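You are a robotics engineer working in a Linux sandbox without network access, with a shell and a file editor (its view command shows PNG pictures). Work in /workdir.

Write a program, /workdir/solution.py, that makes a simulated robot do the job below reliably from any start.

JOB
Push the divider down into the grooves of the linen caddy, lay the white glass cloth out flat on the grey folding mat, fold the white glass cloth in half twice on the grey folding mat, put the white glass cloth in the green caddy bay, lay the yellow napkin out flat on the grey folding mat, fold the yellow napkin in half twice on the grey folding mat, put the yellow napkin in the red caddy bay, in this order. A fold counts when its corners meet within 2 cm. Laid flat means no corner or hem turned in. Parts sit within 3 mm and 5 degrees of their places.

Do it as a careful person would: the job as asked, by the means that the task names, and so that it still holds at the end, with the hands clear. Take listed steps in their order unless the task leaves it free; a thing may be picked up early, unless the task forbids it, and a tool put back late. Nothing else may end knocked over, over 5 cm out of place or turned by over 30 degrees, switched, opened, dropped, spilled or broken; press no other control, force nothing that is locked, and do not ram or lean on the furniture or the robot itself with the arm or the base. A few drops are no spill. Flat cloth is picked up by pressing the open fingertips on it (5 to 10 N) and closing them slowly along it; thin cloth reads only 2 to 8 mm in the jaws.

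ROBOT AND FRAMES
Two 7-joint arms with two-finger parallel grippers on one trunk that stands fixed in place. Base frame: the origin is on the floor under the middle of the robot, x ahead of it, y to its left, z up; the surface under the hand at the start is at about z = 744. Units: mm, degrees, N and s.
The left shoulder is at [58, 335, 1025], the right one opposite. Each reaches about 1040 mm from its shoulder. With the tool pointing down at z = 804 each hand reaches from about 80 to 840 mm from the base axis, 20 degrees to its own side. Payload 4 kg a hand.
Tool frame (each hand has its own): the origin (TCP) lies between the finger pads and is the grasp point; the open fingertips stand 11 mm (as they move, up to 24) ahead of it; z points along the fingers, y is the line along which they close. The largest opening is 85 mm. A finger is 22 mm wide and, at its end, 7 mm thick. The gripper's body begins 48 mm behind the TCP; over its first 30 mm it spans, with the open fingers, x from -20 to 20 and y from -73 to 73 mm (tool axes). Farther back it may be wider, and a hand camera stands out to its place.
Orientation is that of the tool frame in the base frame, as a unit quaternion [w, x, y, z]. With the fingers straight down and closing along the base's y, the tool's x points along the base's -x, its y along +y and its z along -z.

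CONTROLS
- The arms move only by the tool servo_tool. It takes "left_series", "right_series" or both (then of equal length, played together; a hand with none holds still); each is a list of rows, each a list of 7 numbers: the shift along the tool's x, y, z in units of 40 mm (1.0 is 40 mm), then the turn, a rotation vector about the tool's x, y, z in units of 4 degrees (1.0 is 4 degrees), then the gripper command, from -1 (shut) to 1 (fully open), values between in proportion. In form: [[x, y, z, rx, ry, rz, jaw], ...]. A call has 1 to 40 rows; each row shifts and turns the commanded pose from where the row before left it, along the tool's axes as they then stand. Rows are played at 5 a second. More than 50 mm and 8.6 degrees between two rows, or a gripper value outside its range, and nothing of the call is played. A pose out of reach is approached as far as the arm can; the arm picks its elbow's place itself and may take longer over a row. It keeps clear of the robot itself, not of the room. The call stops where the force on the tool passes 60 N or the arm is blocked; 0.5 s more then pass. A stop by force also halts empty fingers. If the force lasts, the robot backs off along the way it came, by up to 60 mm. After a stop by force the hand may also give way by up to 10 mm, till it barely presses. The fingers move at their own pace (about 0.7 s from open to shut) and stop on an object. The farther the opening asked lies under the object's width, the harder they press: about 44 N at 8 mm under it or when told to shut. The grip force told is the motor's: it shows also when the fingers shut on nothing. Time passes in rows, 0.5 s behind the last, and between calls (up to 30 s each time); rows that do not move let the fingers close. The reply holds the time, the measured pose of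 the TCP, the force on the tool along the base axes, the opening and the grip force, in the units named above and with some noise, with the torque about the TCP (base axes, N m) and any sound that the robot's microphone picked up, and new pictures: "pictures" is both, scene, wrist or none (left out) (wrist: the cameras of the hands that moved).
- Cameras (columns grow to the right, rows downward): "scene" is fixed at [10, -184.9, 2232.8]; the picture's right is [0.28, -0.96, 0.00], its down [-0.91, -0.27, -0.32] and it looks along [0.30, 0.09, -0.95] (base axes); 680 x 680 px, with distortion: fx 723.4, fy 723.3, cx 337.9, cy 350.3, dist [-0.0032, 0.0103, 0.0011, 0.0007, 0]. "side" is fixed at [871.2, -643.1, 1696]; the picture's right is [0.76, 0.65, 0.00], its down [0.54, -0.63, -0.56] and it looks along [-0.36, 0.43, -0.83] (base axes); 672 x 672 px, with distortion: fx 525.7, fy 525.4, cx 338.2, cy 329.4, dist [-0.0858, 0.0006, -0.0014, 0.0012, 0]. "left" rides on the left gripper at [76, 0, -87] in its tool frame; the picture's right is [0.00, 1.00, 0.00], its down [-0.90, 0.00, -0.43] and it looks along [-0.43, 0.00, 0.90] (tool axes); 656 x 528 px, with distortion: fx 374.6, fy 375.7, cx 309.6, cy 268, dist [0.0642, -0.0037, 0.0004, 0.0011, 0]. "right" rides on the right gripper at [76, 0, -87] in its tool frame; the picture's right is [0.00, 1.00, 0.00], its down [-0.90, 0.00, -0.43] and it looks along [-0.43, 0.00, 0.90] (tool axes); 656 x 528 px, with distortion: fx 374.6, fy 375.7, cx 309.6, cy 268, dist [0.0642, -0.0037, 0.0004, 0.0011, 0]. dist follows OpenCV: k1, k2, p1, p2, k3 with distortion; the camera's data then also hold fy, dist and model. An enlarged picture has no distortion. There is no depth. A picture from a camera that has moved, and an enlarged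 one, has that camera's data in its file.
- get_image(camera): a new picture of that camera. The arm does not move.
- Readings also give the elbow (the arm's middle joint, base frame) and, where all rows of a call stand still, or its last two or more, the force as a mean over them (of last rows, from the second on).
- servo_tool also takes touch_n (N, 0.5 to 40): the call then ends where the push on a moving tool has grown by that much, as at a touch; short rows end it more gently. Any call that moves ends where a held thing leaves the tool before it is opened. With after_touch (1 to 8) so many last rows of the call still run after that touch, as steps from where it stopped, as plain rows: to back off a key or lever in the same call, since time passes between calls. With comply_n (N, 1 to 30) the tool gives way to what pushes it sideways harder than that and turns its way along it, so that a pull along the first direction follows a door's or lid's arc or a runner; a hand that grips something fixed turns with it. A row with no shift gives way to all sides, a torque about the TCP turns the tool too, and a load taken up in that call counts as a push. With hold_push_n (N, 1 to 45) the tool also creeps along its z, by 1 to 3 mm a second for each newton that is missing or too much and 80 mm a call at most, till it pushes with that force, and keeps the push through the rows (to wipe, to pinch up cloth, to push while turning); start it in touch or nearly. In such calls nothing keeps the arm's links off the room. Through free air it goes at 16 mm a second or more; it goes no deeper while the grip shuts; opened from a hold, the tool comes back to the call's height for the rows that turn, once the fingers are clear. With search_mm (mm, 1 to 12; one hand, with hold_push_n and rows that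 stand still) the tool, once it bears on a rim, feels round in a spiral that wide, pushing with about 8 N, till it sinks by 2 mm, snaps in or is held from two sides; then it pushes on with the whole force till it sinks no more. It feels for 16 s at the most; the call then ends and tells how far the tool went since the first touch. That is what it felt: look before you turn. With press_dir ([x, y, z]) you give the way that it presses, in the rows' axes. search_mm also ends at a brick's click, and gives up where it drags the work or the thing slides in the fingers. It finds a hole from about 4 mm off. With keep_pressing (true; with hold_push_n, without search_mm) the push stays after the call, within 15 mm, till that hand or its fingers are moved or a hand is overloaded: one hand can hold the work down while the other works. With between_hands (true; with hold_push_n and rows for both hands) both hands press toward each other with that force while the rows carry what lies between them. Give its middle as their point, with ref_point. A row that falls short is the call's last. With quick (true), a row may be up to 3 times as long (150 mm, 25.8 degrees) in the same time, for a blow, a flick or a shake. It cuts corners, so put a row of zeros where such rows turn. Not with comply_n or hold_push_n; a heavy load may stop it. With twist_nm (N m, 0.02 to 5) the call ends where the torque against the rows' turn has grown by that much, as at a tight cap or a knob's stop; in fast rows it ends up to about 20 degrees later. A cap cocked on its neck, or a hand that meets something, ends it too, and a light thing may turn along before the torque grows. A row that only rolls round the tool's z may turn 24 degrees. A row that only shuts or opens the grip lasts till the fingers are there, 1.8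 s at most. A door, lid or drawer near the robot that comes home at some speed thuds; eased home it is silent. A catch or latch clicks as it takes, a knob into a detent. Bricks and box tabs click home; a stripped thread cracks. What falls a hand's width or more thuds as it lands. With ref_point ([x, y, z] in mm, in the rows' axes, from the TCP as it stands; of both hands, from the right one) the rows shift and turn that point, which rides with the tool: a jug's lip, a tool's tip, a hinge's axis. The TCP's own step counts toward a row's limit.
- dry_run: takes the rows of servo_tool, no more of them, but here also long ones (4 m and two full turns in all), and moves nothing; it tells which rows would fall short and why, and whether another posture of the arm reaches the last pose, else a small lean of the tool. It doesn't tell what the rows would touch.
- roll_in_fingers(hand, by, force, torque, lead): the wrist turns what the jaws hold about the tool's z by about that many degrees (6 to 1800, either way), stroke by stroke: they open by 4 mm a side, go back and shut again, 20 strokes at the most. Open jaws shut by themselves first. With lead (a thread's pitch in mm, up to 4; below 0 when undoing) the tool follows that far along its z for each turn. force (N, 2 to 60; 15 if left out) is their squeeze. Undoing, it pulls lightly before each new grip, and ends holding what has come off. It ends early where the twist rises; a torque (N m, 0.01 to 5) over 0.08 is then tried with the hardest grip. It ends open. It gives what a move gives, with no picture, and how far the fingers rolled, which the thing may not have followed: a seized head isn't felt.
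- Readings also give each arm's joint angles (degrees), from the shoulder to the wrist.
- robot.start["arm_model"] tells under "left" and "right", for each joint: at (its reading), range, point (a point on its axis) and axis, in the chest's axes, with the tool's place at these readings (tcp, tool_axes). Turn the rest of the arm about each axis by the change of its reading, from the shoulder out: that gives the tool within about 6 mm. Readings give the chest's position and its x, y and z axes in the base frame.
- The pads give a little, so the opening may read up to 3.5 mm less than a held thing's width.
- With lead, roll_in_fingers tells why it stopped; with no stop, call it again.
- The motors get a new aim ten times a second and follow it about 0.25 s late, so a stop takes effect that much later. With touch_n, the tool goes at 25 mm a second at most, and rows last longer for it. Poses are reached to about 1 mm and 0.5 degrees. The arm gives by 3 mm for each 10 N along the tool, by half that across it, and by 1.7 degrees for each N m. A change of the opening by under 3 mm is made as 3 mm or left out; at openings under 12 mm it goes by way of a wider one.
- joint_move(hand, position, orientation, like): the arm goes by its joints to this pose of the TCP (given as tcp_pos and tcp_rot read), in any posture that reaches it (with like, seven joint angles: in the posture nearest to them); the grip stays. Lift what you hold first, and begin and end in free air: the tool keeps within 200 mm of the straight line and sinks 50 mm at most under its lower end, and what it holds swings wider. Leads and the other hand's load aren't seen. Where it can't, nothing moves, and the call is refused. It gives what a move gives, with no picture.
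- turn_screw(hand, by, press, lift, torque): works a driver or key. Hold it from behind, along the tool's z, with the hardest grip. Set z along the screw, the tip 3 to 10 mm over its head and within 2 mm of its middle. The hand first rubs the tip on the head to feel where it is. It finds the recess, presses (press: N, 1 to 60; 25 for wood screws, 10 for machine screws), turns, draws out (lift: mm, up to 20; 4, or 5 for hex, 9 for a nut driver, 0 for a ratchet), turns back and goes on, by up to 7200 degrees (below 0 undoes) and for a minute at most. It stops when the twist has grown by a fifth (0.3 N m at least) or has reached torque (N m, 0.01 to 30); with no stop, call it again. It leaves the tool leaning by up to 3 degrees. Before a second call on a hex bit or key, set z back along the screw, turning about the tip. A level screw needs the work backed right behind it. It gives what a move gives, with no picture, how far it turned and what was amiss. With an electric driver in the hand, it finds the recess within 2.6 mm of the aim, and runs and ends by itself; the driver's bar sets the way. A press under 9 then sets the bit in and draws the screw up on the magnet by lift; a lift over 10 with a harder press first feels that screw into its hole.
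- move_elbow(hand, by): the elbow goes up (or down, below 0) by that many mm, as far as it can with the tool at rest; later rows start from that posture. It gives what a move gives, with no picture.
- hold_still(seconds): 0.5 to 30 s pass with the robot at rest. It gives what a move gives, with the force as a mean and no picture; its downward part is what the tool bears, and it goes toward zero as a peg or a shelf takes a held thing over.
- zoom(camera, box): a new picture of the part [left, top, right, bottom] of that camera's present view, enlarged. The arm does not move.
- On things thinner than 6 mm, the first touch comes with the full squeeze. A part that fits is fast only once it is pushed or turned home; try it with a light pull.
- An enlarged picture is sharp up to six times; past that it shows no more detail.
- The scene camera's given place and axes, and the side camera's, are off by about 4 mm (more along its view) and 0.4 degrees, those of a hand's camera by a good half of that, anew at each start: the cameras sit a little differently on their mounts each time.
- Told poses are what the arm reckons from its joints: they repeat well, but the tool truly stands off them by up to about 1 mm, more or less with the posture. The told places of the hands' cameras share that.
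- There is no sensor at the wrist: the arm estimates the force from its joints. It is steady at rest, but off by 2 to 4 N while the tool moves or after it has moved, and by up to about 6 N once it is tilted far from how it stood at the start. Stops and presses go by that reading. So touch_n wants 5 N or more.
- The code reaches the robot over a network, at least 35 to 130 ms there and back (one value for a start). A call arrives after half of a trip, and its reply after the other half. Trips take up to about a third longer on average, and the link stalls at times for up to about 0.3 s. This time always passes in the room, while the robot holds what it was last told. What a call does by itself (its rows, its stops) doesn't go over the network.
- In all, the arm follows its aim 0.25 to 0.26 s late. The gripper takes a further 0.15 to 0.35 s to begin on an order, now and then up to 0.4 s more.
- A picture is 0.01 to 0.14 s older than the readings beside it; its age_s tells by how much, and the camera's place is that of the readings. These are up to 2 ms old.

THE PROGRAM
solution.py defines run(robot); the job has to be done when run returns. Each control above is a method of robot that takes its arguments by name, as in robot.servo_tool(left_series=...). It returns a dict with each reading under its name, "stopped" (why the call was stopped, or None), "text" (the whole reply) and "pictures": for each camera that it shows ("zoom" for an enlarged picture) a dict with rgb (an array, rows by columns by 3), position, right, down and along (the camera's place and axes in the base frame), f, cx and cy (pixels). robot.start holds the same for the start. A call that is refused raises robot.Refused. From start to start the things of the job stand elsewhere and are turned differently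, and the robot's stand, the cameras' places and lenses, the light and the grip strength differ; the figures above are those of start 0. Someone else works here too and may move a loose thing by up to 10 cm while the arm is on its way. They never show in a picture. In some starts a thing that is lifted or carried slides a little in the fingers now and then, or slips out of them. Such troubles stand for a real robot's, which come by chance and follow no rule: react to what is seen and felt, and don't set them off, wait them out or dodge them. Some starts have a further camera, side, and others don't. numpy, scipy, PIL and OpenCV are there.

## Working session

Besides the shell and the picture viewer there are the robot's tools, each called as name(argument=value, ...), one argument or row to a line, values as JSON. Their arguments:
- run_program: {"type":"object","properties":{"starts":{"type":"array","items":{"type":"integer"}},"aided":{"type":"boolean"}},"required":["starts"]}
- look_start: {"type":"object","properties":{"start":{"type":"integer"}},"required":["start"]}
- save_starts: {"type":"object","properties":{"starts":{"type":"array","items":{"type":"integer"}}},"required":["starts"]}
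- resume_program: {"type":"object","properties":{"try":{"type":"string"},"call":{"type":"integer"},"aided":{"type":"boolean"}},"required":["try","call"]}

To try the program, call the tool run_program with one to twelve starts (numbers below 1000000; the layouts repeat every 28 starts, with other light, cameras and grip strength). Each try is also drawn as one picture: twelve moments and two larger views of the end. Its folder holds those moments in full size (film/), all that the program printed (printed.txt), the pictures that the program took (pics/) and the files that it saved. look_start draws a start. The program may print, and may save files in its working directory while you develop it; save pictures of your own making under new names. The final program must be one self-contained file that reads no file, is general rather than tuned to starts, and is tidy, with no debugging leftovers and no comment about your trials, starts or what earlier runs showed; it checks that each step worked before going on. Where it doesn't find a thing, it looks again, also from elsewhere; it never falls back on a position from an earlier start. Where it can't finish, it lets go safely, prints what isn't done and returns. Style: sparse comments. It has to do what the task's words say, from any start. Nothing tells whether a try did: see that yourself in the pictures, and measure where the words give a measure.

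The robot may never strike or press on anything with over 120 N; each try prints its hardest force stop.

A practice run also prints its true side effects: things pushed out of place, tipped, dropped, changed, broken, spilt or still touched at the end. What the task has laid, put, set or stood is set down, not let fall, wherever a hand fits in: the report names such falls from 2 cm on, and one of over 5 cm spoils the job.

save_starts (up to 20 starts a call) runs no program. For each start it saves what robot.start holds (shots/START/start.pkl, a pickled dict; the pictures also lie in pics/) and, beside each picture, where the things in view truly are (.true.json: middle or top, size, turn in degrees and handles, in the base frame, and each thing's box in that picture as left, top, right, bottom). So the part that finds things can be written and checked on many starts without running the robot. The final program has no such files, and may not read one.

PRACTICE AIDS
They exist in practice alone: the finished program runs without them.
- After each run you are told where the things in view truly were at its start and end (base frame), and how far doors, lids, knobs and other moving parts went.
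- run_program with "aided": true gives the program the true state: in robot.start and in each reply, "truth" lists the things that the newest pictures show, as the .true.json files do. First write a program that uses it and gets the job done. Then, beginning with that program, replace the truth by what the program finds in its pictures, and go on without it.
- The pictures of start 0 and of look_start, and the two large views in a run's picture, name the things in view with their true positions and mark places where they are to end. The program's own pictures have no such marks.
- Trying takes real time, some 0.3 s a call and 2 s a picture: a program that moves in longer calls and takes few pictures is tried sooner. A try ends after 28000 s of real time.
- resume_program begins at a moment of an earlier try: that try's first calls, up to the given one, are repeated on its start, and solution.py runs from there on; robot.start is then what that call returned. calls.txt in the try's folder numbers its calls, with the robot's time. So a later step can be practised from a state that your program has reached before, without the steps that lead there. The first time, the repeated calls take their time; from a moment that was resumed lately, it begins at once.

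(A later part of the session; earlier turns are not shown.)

```bash
cd /workdir; cat src/sight.py
```

```text
class View:
    """One wrist picture with its camera model and its colours relative to the mat's grey."""

    def __init__(self, picture, mount, grey):
        axes = np.array([picture["right"], picture["down"], picture["along"]], float)
        self.picture = picture
        self.eye = np.array(picture["position"], float) + mount[:3] @ axes
        self.axes = Rotation.from_rotvec(mount[3:], degrees=True).as_matrix() @ axes
        self.f = np.array([picture["f"], picture.get("fy", picture["f"])], float)
        self.centre = np.array([picture["cx"], picture["cy"]], float)
        self.dist = np.array(picture.get("dist", [0] * 5), float)
        self.grey = grey
        self.rgb = cv2.GaussianBlur(np.asarray(picture["rgb"], np.float32), (0, 0), 0.7) + 2

    def slopes(self, points):
        q = (np.asarray(points, float) - self.eye) @ self.axes.T
        return np.clip(q[..., :2] / np.maximum(q[..., 2:], 1e-3), -1.5, 1.5)

    def pixels(self, points):
        x, y = np.moveaxis(self.slopes(points), -1, 0)
        k1, k2, p1, p2, k3 = self.dist
        r = x * x + y * y
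        gain = 1 + r * (k1 + r * (k2 + r * k3))
        u = x * gain + 2 * p1 * x * y + p2 * (r + 2 * x * x)
        v = y * gain + 2 * p2 * x * y + p1 * (r + 2 * y * y)
        return np.stack([u, v], -1) * self.f + self.centre

    def shows(self, points):
        x, y = np.moveaxis(self.slopes(points), -1, 0)
        p = self.pixels(points)
        size = np.array(self.rgb.shape[1::-1])
        fingers = (y > 0.11) & (abs(x) > 0.28) | (y > 0.58)
        return np.all((p > 1) & (p < size - 2), -1) & ~fingers

    def colours(self, points):
        return self.sample(self.pixels(points))

    def sample(self, pixels):
        u, v = np.moveaxis(pixels.astype(np.float32), -1, 0)
        return cv2.remap(self.rgb, u, v, cv2.INTER_LINEAR, borderMode=cv2.BORDER_REPLICATE) / self.grey


class Patch:
    """What one or more views show at an array of points, sorted into materials."""

    def __init__(self, views, points):
        self.points = points
        self.rgb = np.ones(points.shape)
        self.seen = np.zeros(points.shape[:2], bool)
        for view in views:
            fresh = view.shows(points) & ~self.seen
            self.rgb[fresh] = view.colours(points)[fresh]
            self.seen |= fresh
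        self.logs = np.log(self.rgb)
        r, g, b = np.moveaxis(self.logs, -1, 0)
        red, blue, self.warmth = r - g, b - g, r - b
        self.pallor = self.warmth + 0.12 * g
        kinds = {
            "mat": (self.pallor < 0.15) & (g > -1.2),
            "white": (self.pallor >= 0.15) & (self.warmth < 0.37) & (red > -0.15) & (g > -0.3),
            "yellow": (blue < -0.72) & (red > 0) & (red < 0.45) & (g > -0.5),
            "green": red < -0.25,
            "red": (red > 0.8) & (blue > -0.45),
            "wood": (self.warmth > 0.37) & (blue > -0.7) & (red > 0) & (red < 0.5),
            "any": True,
        }
        self.mask = {kind: mask & self.seen for kind, mask in kinds.items()}

    def share(self, kind, size):
        """Mean over a box: 1 where the material shows, -1 where another does, 0 where nothing is seen."""
        step = norm(self.points[1, 0] - self.points[0, 0])
        return ndimage.uniform_filter(2.0 * self.mask[kind] - self.seen, np.round(np.divide(size, step)), mode="constant")

    def blob(self, kind, among=True):
        mask = ndimage.binary_opening(self.mask[kind] & among, np.ones((3, 3)))
        labels, count = ndimage.label(mask)
        if not count:
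            return mask
        return ndimage.binary_fill_holes(labels == 1 + np.argmax(np.bincount(labels.ravel())[1:]))


def grid(middle, half, z, step, way=X):
    """Points on a level; rows advance along way, columns to its left."""
    s, t = (np.arange(-h, h + step / 2, step) for h in half)
    return at(middle, z) + s[:, None, None] * way + t[None, :, None] * left_of(way)


def best_pose(views, around, half, z, step, angles, score):
    """The score, place and direction at which score(patch) peaks."""
    found = []
    for angle in angles:
        patch = Patch(views, grid(around, (half, half), z, step, toward(angle)))
        scores = score(patch)
        best = np.unravel_index(np.argmax(scores), scores.shape)
        found.append((scores[best], patch.points[best], toward(angle)))
    return max(found, key=lambda entry: entry[0])


def edge_points(view, middle, out, half, inner, outer, weights, reach=9.0):
    """Points where material inner gives way to outer, near a line that faces out."""
    step = 0.25
    along = np.arange(-half, half + 1, 2.0)
    across = np.arange(-reach - 4, reach + 4, step)
    patch = Patch([view], middle + along[:, None, None] * left_of(out) + across[None, :, None] * out)
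    slope = ndimage.gaussian_filter(patch.rgb @ weights, (1.5, 3), order=(0, 1))
    found = []
    for i in range(2, len(along) - 2, 3):
        j = 16 + int(np.argmax(slope[i, 16:-16]))
        if patch.mask[inner][i, j - 12] and (patch.mask[outer] & ~patch.mask[inner])[i, j + 12]:
            found.append(patch.points[i, j])
    return np.array(found).reshape(-1, 3)


def robust(residuals, start):
    return optimize.least_squares(residuals, start, loss="soft_l1", f_scale=0.4).x


class Eyes:
    def __init__(self, arms):
        self.arms = arms
        self.mount = {h: np.zeros(6) for h in HANDS}
        self.grey = {h: np.ones(3) for h in HANDS}

    def view(self, h, picture=None):
        return View(picture or self.arms.now["pictures"][h], self.mount[h], self.grey[h])

    def vantage(self, h, point, height, yaw=180.0, opening=OPEN):
        """A pose whose camera looks straight down on the point, or as near as the arm gets."""
        frame = leaned(upright(yaw), toward(yaw), 25)
        return self.arms.drawn_in(h, at(point, MAT_TOP + height) - frame @ CAMERA, frame), frame, opening

    def look(self, h, *how):
        self.arms.travel({h: self.vantage(h, *how)}, pictures="wrist")
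        return self.view(h)

    def overview(self, h, point, height):
        """Looks with the point in the middle of the part of the picture that the fingers leave clear."""
        for back in range(0, 400, 10):
            frame = leaned(upright(180), -X, 10 + math.degrees(math.atan2(back, height)))
            place = at(point - X * back, MAT_TOP + height) - frame @ CAMERA
            if self.arms.spare_reach(h, place, frame) > 10:
                break
        self.arms.travel({h: (place, frame, OPEN)}, pictures="wrist")
        return self.view(h)

    def survey(self, middle=(560.0, 0.0)):
        self.arms.travel({h: self.vantage(h, at(middle, 0) + SIDE[h] * 330 * Y, 600) for h in HANDS},
                         pictures="wrist")
        return [self.view(h) for h in HANDS]

    def balance(self):
        """Takes the bluest part of the table's middle, the mat, as each camera's grey."""
        for h in HANDS:
            self.grey[h] = np.ones(3)
            patch = Patch([self.view(h)], grid((580, -80), (190, 280), MAT_TOP, 4))
            warmth = ndimage.uniform_filter(patch.warmth, 5)[patch.seen]
            self.grey[h] = np.median(patch.rgb[patch.seen][warmth < np.percentile(warmth, 20)], 0)
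        return [self.view(h) for h in HANDS]

    def find_mat(self, views):
        patch = Patch(views[::-1], grid((560, -60), (380, 560), MAT_TOP, 4))
        score = ndimage.uniform_filter(patch.mask["mat"] * 1.0 - patch.mask["wood"], MAT_SIZE // 4, mode="constant")
        best = np.unravel_index(np.argmax(score), score.shape)
        return patch.points[best] if score[best] > 0.5 else None

    def table_edge(self, views, mat):
        patch = Patch(views[::-1], grid(mat - X * 240 - Y * 60, (64, 120), TABLE, 2))
        wood = (patch.mask["wood"] & (patch.logs[..., 1] > -0.3)).sum(1) > patch.seen.sum(1) / 2
        return patch.points[len(wood) - 3 - np.argmin(wood[-4::-1]), 0, 0]

    def calibrate(self, h, mat, pictures):
        """Fits a camera's mount to the mat's edges; several pictures give the mat's place too."""
        sides = [(sign * axis, MAT_SIZE[i] / 2, MAT_SIZE[1 - i] / 2) for i, axis in enumerate((X, Y)) for sign in (1, -1)]
        marks = []
        for picture in pictures:
            view = self.view(h, picture)
            for out, distance, half in sides:
                points = edge_points(view, mat + out * distance, out, half - 12, "mat", "wood", (1, 0, -1), 14)
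                if len(points) > 20:
                    marks.append((picture, np.c_[view.slopes(points), np.ones(len(points))], out, distance))
        if len(marks) < 2 * len(pictures):
            return None

        def residuals(p):
            parts = [p[3:6] / 4, p[6:] / (0.4, 0.4, 0.02), (p[:3] - start[:3]) * (20 if len(pictures) == 1 else 0)]
            for picture, slopes, out, distance in marks:
                view = View(picture, p[3:], None)
                rays = slopes @ view.axes
                points = view.eye + rays * (MAT_TOP - view.eye[2]) / rays[:, 2:]
                parts.append(((points - at(p, 0)) @ turned(UP, p[2]) @ out - distance) * (2 / len(rays)) ** 0.5)
            return np.concatenate(parts)

        start = np.r_[mat[:2], np.zeros(7)]
        fit = robust(residuals, start)
        self.mount[h] = fit[3:]
        return at(fit, MAT_TOP)


class Outline:
    """The largest piece of one cloth's colour, as points on a level."""

    def __init__(self, patch, kind, among=True):
        blob = patch.blob(kind, among)
        self.points = patch.points[blob]
        self.cell = norm(patch.points[1, 0] - patch.points[0, 0]) ** 2
        self.area = len(self.points) * self.cell
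        self.whole = blob.any() and ndimage.binary_erosion(patch.seen, iterations=2)[blob].mean() > 0.999

    def middle(self):
        return self.points.mean(0)

    def axis(self, near):
        """The direction of the sides that run most nearly along near."""
        angle = cv2.minAreaRect(self.points[:, :2].astype(np.float32))[2]
        return max((toward(angle + 90 * k) for k in range(4)), key=lambda way: way @ near)

    def corners(self, way):
        """Near left, near right, far right and far left, looking along way."""
        diagonals = [s * way + t * left_of(way) for s, t in ((-1, 1), (-1, -1), (1, -1), (1, 1))]
        return np.array([self.points[np.argsort(self.points @ d)[-3:]].mean(0) + d for d in diagonals])

    def corner_angle(self, corner):
        return 360 * self.cell * np.sum(np.linalg.norm(self.points - corner, axis=1) < 20) / (math.pi * 20 ** 2)

    def edge(self, point, way, half):
        """Where a band through the point leaves the cloth."""
        offsets = self.points - point
        return point + way * np.percentile(offsets[abs(offsets @ left_of(way)) < half] @ way, 99.7)


class Caddy:
    """Its middle, the line of its grooves and the way from its middle to the green bay."""

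    def __init__(self, middle, to_green):
        self.middle = at(middle, CADDY_FLOOR)
        self.to_green = unit(flat(to_green))
        self.line = outward(left_of(self.to_green))

    def bay(self, colour):
        return self.middle + self.to_green * BAY_OFFSET * (1 if colour == "green" else -1)

    def off_walls(self, points):
        offsets = abs((points - self.middle) @ np.c_[self.to_green, self.line]) - CADDY_HALF + 4
        return abs(offsets.max(-1))

    @classmethod
    def spot(cls, views, around, filled=False):
        def score(patch):
            patch.mask["green"] |= patch.mask["white"] & filled
            green, red = (patch.share(colour, (174, 2 * FLOOR_HALF)) for colour in ("green", "red"))
            return np.roll(green, -20, 0) + np.roll(red, 20, 0)

        share, middle, to_green = best_pose(views, around, 380, CADDY_FLOOR, BAY_OFFSET / 20, range(0, 360, 4), score)
        return cls(middle, to_green) if share > 0.7 else None

    def refined(self, view):
        """Fits the pose to the borders of the two coloured floors."""
        fit = self
        for reach in (12.0, 3.0):
            marks = []
            for colour, sign, weights in (("green", 1, (1, -1, 0)), ("red", -1, (-0.3, 1, 0))):
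                inward = -sign * fit.to_green
                sides = [(fit.middle - inward * FLOOR_GAP, inward, 90, -FLOOR_GAP)]
                sides += [(fit.bay(colour) + s * fit.line * FLOOR_HALF, s * fit.line, 65, FLOOR_HALF) for s in (1, -1)]
                for middle, out, half, distance in sides:
                    marks.append((edge_points(view, middle, out, half, colour, "any", weights, reach), out, distance))
            if min(len(marks[i][0]) + len(marks[i + 3][0]) for i in range(3)) < 8:
                return None
            x, y, turn = robust(lambda p: np.concatenate(
                [(points - at(p, 0)) @ turned(UP, p[2]) @ out - distance for points, out, distance in marks]),
                np.r_[fit.middle[:2], 0])
            fit = Caddy((x, y), turned(UP, turn) @ fit.to_green)
        return fit


def board_poses(p):
    """Feet and axes (along, across, up) for rows of x, y, lowest z, yaw, pitch and roll."""
    axes = Rotation.from_euler("ZYX", p[:, 3:], degrees=True).as_matrix()
    corners = DIVIDER_OUTLINE @ axes.transpose(0, 2, 1)
    feet = p[:, :3] - axes[:, :, 2] * (DIVIDER_HEIGHT / 2, DIVIDER_HEIGHT / 2, 0)
    feet[:, 2] += 4 * abs(axes[:, 2, 1]) - corners[..., 2].min(1)
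    return feet, axes


def board_fit(view, feet, axes, gap):
    """For each pose, how well the divider's outline runs between dark brown and something else."""
    corners = feet[:, None] + DIVIDER_OUTLINE @ axes.transpose(0, 2, 1)
    start = view.pixels(corners)
    sides = np.roll(start, -1, 1) - start
    out = sides[..., ::-1] * (1, -1)
    out *= np.sign((out * start).sum((1, 2), keepdims=True)) / (np.linalg.norm(out, axis=-1, keepdims=True) + 1e-6)
    thickness = abs(((view.pixels(corners + 4 * axes[:, None, :, 1]) - start) * out).sum(-1, keepdims=True))
    side, t = np.divmod(np.cumsum(np.repeat(1 / RIM_SAMPLES, RIM_SAMPLES)) - 0.03, 1)
    side = side.astype(int)
    rim = (start + out * thickness)[:, side] + sides[:, side] * t[:, None]
    outer = np.log(view.sample(rim + out[:, side] * gap))
    inner = np.log(view.sample(rim - out[:, side] * np.minimum(gap, thickness[:, side] + 2)))
    r, g, b = np.moveaxis(inner, -1, 0)
    brown = np.minimum.reduce([r - g - 0.08, 0.85 - r + g, g - b - 0.02, 0.4 - g]).clip(0, 0.1) * 10
    return (brown * np.tanh(1.5 * np.linalg.norm(outer - inner, axis=-1))).mean(1)


def locate_divider(views, caddy, around, reach, standing, seed=0):
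    """Score, foot and axes of the divider, however it stands or lies."""
    def misfit(p, gap):
        feet, axes = board_poses(p.T)
        in_wall = np.all([caddy.off_walls(feet + axes[:, :, 0] * along) < 14 for along in (-45, 45)], 0)
        return 0.5 * in_wall - np.mean([board_fit(view, feet, axes, gap) for view in views], 0)

    def search(bounds, gap, size, rounds):
        return optimize.differential_evolution(misfit, bounds, (gap,), "rand1bin", rounds, size, tol=0, polish=False,
                                               recombination=0.9, mutation=(0.2, 0.6), seed=seed, vectorized=True,
                                               updating="deferred")

    def polish(p):
        slack = np.array([7, 7, 3, 4, 8, 10]) * (1, 1, p[4] != 0, 1, p[4] != 0, p[5] != 0)
        return search(np.c_[p - slack, p + slack], 1.5, 25, 80)

    place = [(c - reach, c + reach) for c in around[:2]]
    kinds = [[(745, 745), (0, 180), (0, 0), (0, 0)]]
    if not standing:
        kinds += [[(739, 749), (0, 180), (-22, 22), (0, 0)]]
        kinds += [[(739, 749), (yaw, yaw + 180), (-22, 22), (60, 120)] for yaw in (0, 180)]
    fit = min((polish(search(place + kind, 4, 70, 150).x) for kind in kinds), key=lambda fit: fit.fun)
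    feet, axes = board_poses(fit.x[None])
    return -fit.fun, feet[0], axes[0]
```

```bash
cd /workdir; cat src/room.py src/divider.py; cat dev/dbg.py; cat dev/e46.py; cat dev/mk.sh dev/f3.sh
```

```text
class Room:
    """The robot with what it knows of the mat and the caddy."""

    def __init__(self, robot):
        self.arms = Arms(robot)
        self.eyes = Eyes(self.arms)
        self.mat = self.caddy = self.edge = None

    def get_bearings(self):
        for h in HANDS:
            self.arms.unwind(h, (430, SIDE[h] * 330, 1020))
        for middle in ((560, 0), (480, -100), (620, 100)):
            self.eyes.survey(middle)
            views = self.eyes.balance()
            mat = self.eyes.find_mat(views)
            if mat is None:
                continue
            self.caddy = self.caddy or Caddy.spot(views[::-1], mat - 400 * Y)
            pictures = [self.eyes.look("right", mat + toward(yaw) * 50, 400, yaw).picture for yaw in (90, 180, 270)]
            self.mat = self.eyes.calibrate("right", mat, pictures)
            if self.mat is not None and self.caddy:
                self.edge = self.eyes.table_edge(views, self.mat)
                self.park("right")
                self.eyes.calibrate("left", self.mat, [self.eyes.overview("left", self.mat + Y * 120, 560).picture])
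                self.park("left")
                return
        raise Trouble("the mat or the caddy can't be found")

    def find_caddy(self, aside=0.0, opening=OPEN, filled=False):
        """Measures the caddy anew with the right hand's camera."""
        for height in (330, 330, 520, 330):
            point = self.caddy.middle - self.caddy.line * 70 + self.caddy.to_green * aside
            view = self.eyes.look("right", point, height, heading(self.caddy.line) + 180, opening)
            rough = Caddy.spot([view], self.caddy.middle, filled)
            fit = rough and rough.refined(view)
            log('caddy', height, rough and I(rough.middle), fit and (I(fit.middle), round(heading(fit.line))), thing(self.arms, 'linen') and thing(self.arms, 'linen')['centre'])
            import pickle; pickle.dump((dict(view.picture), self.eyes.mount['right'], view.grey, self.caddy.middle, thing(self.arms, 'linen')), open('caddy%d.pkl' % self.arms.now['clock'], 'wb'))
            self.caddy = fit or rough or self.caddy
            if (fit or filled and rough) and height < 400:
                return self.caddy
        raise Trouble("the caddy can't be found")

    def park(self, h):
        place = np.array([430, self.mat[1] + SIDE[h] * 400, 980])
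        if norm(self.arms.place(h) - place) > 10:
            self.arms.travel({h: (place, upright(180), OPEN)})
            if max(abs(self.arms.now[h + "_joint angles"][i]) for i in (2, 4)) > 50:
                log('unwind', h, I(self.arms.now[h + "_joint angles"]))
                self.arms.unwind(h, place)


def standing(way):
    return np.c_[way, left_of(way), UP]


class Hold:
    """A hand's pose on the divider, in the board's axes (along, across, up) from the middle of its foot."""

    def __init__(self, arms, h, place, frame):
        self.arms, self.h, self.place, self.frame = arms, h, np.array(place, float), frame

    def pose(self, foot, axes, opening=SHUT):
        return foot + axes @ self.place, axes @ self.frame, opening

    def goal(self, *pose):
        return {self.h: self.pose(*pose)}

    def foot(self):
        return self.arms.place(self.h) - self.arms.frame(self.h) @ self.frame.T @ self.place

    def firm(self):
        return 4 < self.arms.width(self.h) < 11

    def close(self, **options):
        stages = [self.arms.pose(self.h, opening=w) for w in (40, 32, 24, 18, 13, SHUT, SHUT)]
        self.arms.follow({self.h: stages}, **options)
        return self.firm()

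    def let_go(self):
        self.arms.grip([self.h], 50)
        self.arms.shift([self.h], UP * 70)


class Divider:
    """Takes the divider from where it stands or has fallen and seats it in the caddy's grooves."""

    def __init__(self, room):
        self.room, self.arms, self.eyes = room, room.arms, room.eyes
        self.near = room.mat + X * 235
        self.untouched = True

    def fit(self):
        for _ in range(7):
            foot, axes = self.find()
            self.near, self.untouched = foot, False
            if abs(axes[2, 1]) > 0.5:
                self.set_up(foot, axes)
            elif hold := self.pick(foot, axes):
                if axes[2, 2] < 0.999:
                    self.stand_on_mat(hold)
                elif self.insert(hold) and self.press_home():
                    return
        raise Trouble("the divider won't go into its grooves")

    def find(self):
        views = []
        for i, offset in enumerate(((-140, -70), (20, -90), (-110, 30), (-60, -190), (-180, -30))):
            views.append(self.eyes.look("right", self.near + at(offset, 0), 420, 270))
            if i == 0 and not self.untouched:
                continue
            score, foot, axes = locate_divider(views[-3:], self.room.caddy, self.near, 130 + 20 * i, i == 0, i)
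            log('locate', i, round(score, 2), I(foot + axes[:, 2] * 35), I(axes[:, 0] * 100), I(axes[:, 2] * 100), thing(self.arms, 'divider'))
            if score < 0.57:
                continue
            way = outward(axes[:, 0])
            axes = np.c_[way, np.cross(axes[:, 2], way), axes[:, 2]]
            if axes[2, 2] < 0.999:
                return foot, axes
            view = self.eyes.look("right", foot + left_of(way) * 130 - way * 75, 350, heading(way) + 180)
            score, foot, axes = locate_divider([view], self.room.caddy, foot, 15, True)
            log('  close', round(score, 2), np.round(foot + axes[:, 2] * 35, 1))
            if score > 0.57:
                return foot, standing(outward(axes[:, 0]))
        raise Trouble("the divider can't be found")

    def plan(self, foot, axes):
        """The least slanted hold in reach; tipping the board a little toward the robot gains reach."""
        options = itertools.product(range(0, 21), range(0, 51, 5), (0, 15, 30))
        for tip, lean, offset in sorted(options, key=lambda o: o[0] / 3 + (o[1] / 40) ** 2 + o[2] / 40):
            hold = Hold(self.arms, "right", (-offset, 0, 57), leaned(upright(180), -X, lean))
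            tipped = turned(-axes[:, 0], tip) @ axes
            if self.arms.spare_reach("right", *hold.pose(foot, tipped)[:2]) > 3:
                return hold, tipped
        raise Trouble("the divider is out of reach")

    def pick(self, foot, axes):
        arms = self.arms
        hold, tipped = self.plan(foot, axes)
        up = tipped[:, 2]
        arms.travel(hold.goal(foot + up * 45, tipped, 50), 890)
        blocked = arms.move(hold.goal(foot, tipped, 50), touch_n=14)["stopped"]
        if blocked or not hold.close():
            hold.let_go()
            return None
        arms.move(hold.goal(foot + up * 30, tipped), step=10)
        arms.move(hold.goal(at(foot - X * 30, 812), standing(unit(flat(axes[:, 0])))), step=20)
        return hold if hold.firm() else None

    def stand_on_mat(self, hold):
        self.near, axes = self.room.mat - Y * 20, standing(toward(70))
        self.arms.travel(hold.goal(self.near + UP * 45, axes), 880)
        if not hold.firm():
            self.near = hold.foot()
            return
        self.arms.move(hold.goal(self.near - UP * 8, axes), step=5, touch_n=6)
        hold.let_go()

    def set_up(self, foot, axes):
        """The right hand lifts the lying board by its edges, the left takes it over and stands it on the mat."""
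        arms, up = self.arms, axes[:, 2]
        face = axes[:, 1] * np.sign(axes[2, 1])
        axes = np.c_[np.cross(face, up), face, up]
        edges = Hold(arms, "right", (0, 12, 35), -np.c_[X, UP, Y])
        arms.travel(edges.goal(foot + face * 30, axes, OPEN), 890)
        if arms.move(edges.goal(foot - face * 12, axes, OPEN), step=5, touch_n=6)["stopped"]:
            arms.shift(["right"], face * 5)
        arms.grip(["right"], SHUT)
        log('flat', grips(arms), I(edges.foot() - foot))
        if not 64 < arms.width("right") < 74:
            arms.grip(["right"], OPEN)
            arms.shift(["right"], UP * 70)
            clear = unit(flat(self.room.mat - foot)) * 70
            arms.drag("right", foot + up * 35 + face * 7, clear, 6, 8)
            self.near = foot + clear
            return
        edges.place = (arms.place("right") - foot) @ axes
        foot, axes = np.array([480, self.room.mat[1] / 2, 850]), turned(X, -45) @ standing(-X)
        faces = Hold(arms, "left", (-75, 0, 42), upright(0))
        arms.travel(edges.goal(foot, axes), 880)
        self.near = edges.foot()
        arms.travel(faces.goal(foot + axes[:, 2] * 70, axes, 45), 950)
        arms.move(faces.goal(foot, axes, 45), step=15)
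        faces.close(comply_n=6)
        log('taken', grips(arms), I(arms.force('left')))
        if arms.width("left") > 4:
            arms.grip(["right"], OPEN)
            arms.shift(["right"], axes[:, 1] * 90)
            self.room.park("right")
            self.stand_on_mat(Hold(arms, "left", (75, 0, 42), upright(180)))
            self.room.park("left")
        else:
            faces.let_go()
            self.room.park("left")
            lying = turned(X, -90) @ standing(-X)
            arms.travel(edges.goal(self.room.mat + UP * 30, lying))
            arms.move(edges.goal(self.room.mat - UP * 10, lying), step=5, touch_n=6)
            arms.move({"right": (arms.place("right") + UP * 2, None, OPEN)})
            self.near = edges.foot()

    def insert(self, hold):
        """One end goes into its groove and against the wall, then the other end follows."""
        arms, caddy = self.arms, self.room.caddy
        arms.move(hold.goal(at(caddy.middle, 830), standing(caddy.line)), step=30)
        if hold.firm():
            caddy = self.room.find_caddy(35, SHUT)

        def goal(along, depth, tilt):
            axes = turned(left_of(caddy.line), tilt) @ standing(caddy.line)
            corner = at(caddy.middle, CADDY_RIM - depth) + caddy.line * (DIVIDER_HALF + along)
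            return hold.goal(corner - axes[:, 0] * DIVIDER_HALF, axes)

        steps = (((-2.5, -32, 3), {}), ((-2.5, 8, 3), {"touch_n": 10}), ((3.0, 8, 3), {"step": 3}),
                 ((2.0, 8, 0), {"turn": 1, "touch_n": 12}), ((2.0, 33, 0), {"touch_n": 12}))
        for (along, depth, tilt), options in steps:
            self.near = hold.foot()
            if not hold.firm():
                hold.let_go()
                return False
            if along == 3.0:
                depth = min(depth, CADDY_RIM - hold.foot()[2] + 5)
            r = arms.move(goal(along, depth, tilt), **options)
            log('step', r['stopped'] and 'touch', np.round(hold.foot() - caddy.middle, 1), I(arms.force('right')))
        down = [float(c) for c in arms.frame("right").T @ -UP]
        arms.follow({"right": [arms.pose("right")] * 8}, hold_push_n=18, press_dir=down)
        log('pushed', np.round(hold.foot() - caddy.middle, 1))
        if hold.firm() and hold.foot()[2] > CADDY_RIM - 7:
            arms.shift(["right"], UP * 45)
            self.stand_on_mat(hold)
            return False
        hold.let_go()
        return True

    def press_home(self):
        arms, caddy = self.arms, self.room.caddy
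        seated = DIVIDER_FOOT + DIVIDER_HEIGHT
        arms.travel({"right": (at(caddy.middle, seated + TIP + 30), closing_along(caddy.line), SHUT)})
        if arms.shift(["right"], -UP * 38, step=6, touch_n=6)["stopped"]:
            arms.press(["right"], 28, 8)
        top = arms.tip("right")[2]
        log('top', top)
        arms.shift(["right"], UP * 60)
        return abs(top - seated) < 2.5

import os, re, time
T0 = time.time()
def log(*a):
    with open('log.txt', 'a') as f: print('[%d]' % (time.time() - T0), *a, file=f)
def I(v): return np.round(np.array(v, float)).astype(int).tolist()
def startno():
    return int(re.search(r'start(\d+)', os.getcwd()).group(1))
SEEN = {}
def thing(b, name):
    for t in b.now.get('truth', []): SEEN[t['name']] = t
    for n, t in SEEN.items():
        if name in n: return t
def corners(b, name): return np.array(thing(b, name)['own_corners'])
def state(b, name, tag=''):
    t = thing(b, name); log(tag, I(t['own_corners']), t['top_z'], t['lies_open'], 't', b.now['clock'])
def grips(b): return [(b.width(h), b.now[h + '_finger_force']) for h in HANDS]
def variant():
    import fcntl, json
    with open('/workdir/dev/queue.txt', 'r+') as f:
        fcntl.flock(f, fcntl.LOCK_EX); L = f.read().splitlines(); f.seek(0); f.truncate(); f.write('\n'.join(L[1:]))
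    log('VARIANT', L[0]); return eval('dict(' + L[0] + ')')
def resumed(robot):
    if 'arm_model' not in robot.start:
        import pickle; s = pickle.load(open('/workdir/shots/0/start.pkl', 'rb'))
        for k in ('arm_model', 'chest position'): robot.start.setdefault(k, s[k])
    return Arms(robot)
def peek(b, p, half=170, cam='side'):
    import json
    if cam not in b.robot.start['pictures']: cam = 'scene'
    v = View(b.robot.start['pictures'][cam])
    c = v.pixels(np.array(p, float)); r = half * v.f[0] / norm(p - v.eye)
    b.call('zoom', camera=cam, box=[int(max(0, c[0] - r)), int(max(0, c[1] - r)), int(min(670, c[0] + r)), int(min(670, c[1] + r))])
def aim(b, h, target, way, dist=260, down=40):
    # point the wrist camera at target from direction `way` (level, from target to camera)
    d = -(unit(way) * math.cos(math.radians(down)) + UP * math.sin(math.radians(down)))
    right = unit(np.cross(d, UP)); dn = np.cross(d, right)
    cam = np.array([[0, 1, 0], [-.9, 0, -.43], [-.43, 0, .9]]); cam /= np.linalg.norm(cam, axis=1)[:, None]
    F = np.array([right, dn, d]).T @ cam
    u, _, vt = np.linalg.svd(F); F = u @ vt
    return (np.array(target) - d * dist - F @ np.array([76, 0, -87.]), F, 85)
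_call = Arms.call
def _logged(self, control, **k):
    r = _call(self, control, **k)
    s = r.get('stopped'); snd = re.findall(r'[^\n]*(?:sound|thud|click)[^\n]*', r['text'])
    if (s and 'as was asked' not in s) or snd: log('  !!', r.get('clock'), (s or '')[:110], snd)
    return r
Arms.call = _logged
NOTES = []
def note(c, tag, *extra):
    import pickle
    t = thing(c.arms, c.colour)
    if t is None: return
    C = np.array(t['own_corners']); way = getattr(c, 'way', None); d = dict(tag=tag, colour=c.colour, C=C, way=way, mat=c.mat, t=dict(t))
    spread = max(norm(p - q) for p in C for q in C)
    if tag == 'see':
        v, o = extra; d.update(view=dict(picture={k: v.picture[k] for k in v.picture}, mount=c.eyes.mount['left' if v.grey is c.eyes.grey['left'] else 'right'], grey=v.grey), points=o.points.astype(np.float32), near=c.near)
    elif extra: d['extra'] = extra
    if spread < 90 and way is not None:
        G = (C - C.mean(0)) @ np.array([-way, -left_of(way)]).T
        log(c.colour, tag, 'a', I(G[:, 0]), 'b', I(G[:, 1]), 'SPREAD', round(spread), 'at', I(C.mean(0) - c.mat), t['top_z'], t['lies_open'], 't', round(c.arms.now['clock']))
    elif norm(C[0] - C[3]) < 70:
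        v = unit(flat(C[1] + C[2] - C[0] - C[3])); M = np.array([np.cross(UP, v), v]).T
        log(c.colour, tag, 'gapL', I((C[3] - C[0]) @ M), 'gapR', I((C[2] - C[1]) @ M), 'len', round(norm(C[0] - C[1])), round(norm(C[2] - C[3])), I(C[2:] - c.mat), t['top_z'], t['lies_open'], 't', round(c.arms.now['clock']),
            [I((p - C.mean(0)) @ M) for p in extra] if tag == 'spots' else '')
    else:
        e = ''
        if tag == 'see' and len(o.points) > 99:
            E = o.corners(o.axis(X)); e = [I((min(E, key=lambda q: norm(q - p)) - p)[:2]) for p in C], o.whole
        log(c.colour, tag, I(C - c.mat), t['top_z'], t['lies_open'], 'err', e, 't', round(c.arms.now['clock']))
    NOTES.append(d); pickle.dump(d, open('note%03d.pkl' % len(NOTES), 'wb'))

_follow = Arms.follow
def _flogged(self, paths, *a, **k):
    r = _follow(self, paths, *a, **k)
    if not r['stopped'] and not {'hold_push_n', 'comply_n', 'touch_n'} & set(k):
        off = {h: I(self.place(h) - paths[h][-1][0]) for h in paths if norm(self.place(h) - paths[h][-1][0]) > 11}
        if off: log('  SHORT', off, [(I(self.place(h)), I(self.now[h + '_joint angles'])) for h in off], 'REACH' if 'out of reach' in r['text'] else '')
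    return r
Arms.follow = _flogged
def sides(C): return [round(norm(C[i] - C[(i + 1) % 4])) for i in range(4)]
def zoom_at(b, p, half=220, cam='side'):
    if cam not in b.robot.start['pictures']: cam = 'scene'
    v = View(b.robot.start['pictures'][cam], np.zeros(6), 1)
    c = v.pixels(np.array(p, float)); r = half * v.f[0] / norm(p - v.eye)
    b.call('zoom', camera=cam, box=[int(max(0, c[0] - r)), int(max(0, c[1] - r)), int(min(670, c[0] + r)), int(min(670, c[1] + r))])

def hang_note(c, way, tag='hang'):
    b = c.arms; C = corners(b, c.colour); m = (b.tip('left') + b.tip('right')) / 2; u = left_of(way)
    log(' ', tag, 's', I((C - m) @ way), 'b', I((C - m) @ -u), 'z', I(C[:, 2] - 745), grips(b))
    zoom_at(b, m - UP * 80, 150)

def run(robot):
    room = Room(robot); room.get_bearings(); n = [12, 14, 16, 18, 3, 6].index(startno() % 28)
    for k, args in enumerate((('white', 280, 360, 'green'), ('yellow', 302, 299, 'red'))):
        c = Cloth(room, *args)
        c.V = dict(gap=(4, 7)[(n + k) % 2], still=n >= 3)
        c.scoop = [(22, 30, 8, 0, 8), (22, 30, 10, 0, 18), (24, 34, 10, 8, 18)][(n + k) % 3]
        log('VARIANT', c.colour, c.V, c.scoop)
        try:
            c.lay(); c.fold(); c.put_away()
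        except Trouble as t: log('TROUBLE', t); return
#!/bin/bash
cd /workdir; cat src/motion.py src/sight.py src/room.py dev/dbg.py src/divider.py src/cloth.py dev/$1.py > solution.py; python3 -m pyflakes solution.py 2>/dev/null | grep -v "imported but\|redefin"; python3 -c "import solution"
#!/bin/bash
for d in $(ls -d /workdir/runs/$1_start* | sort -V); do echo "== ${d##*_start}"; grep -E "VARIANT|TROUBLE|SPREAD|spots|!!|stopped|Error|Trace|NUDGE|REDO${2:+|$2}" $d/log.txt | grep -vE "gate|down a" | sed 's/^\[[0-9]*\] //; s/len.*t [0-9]*//; s/ at \[.*//; s/^white //; s/^yellow //' | tr -d ",':" | cut -c1-110; done
```

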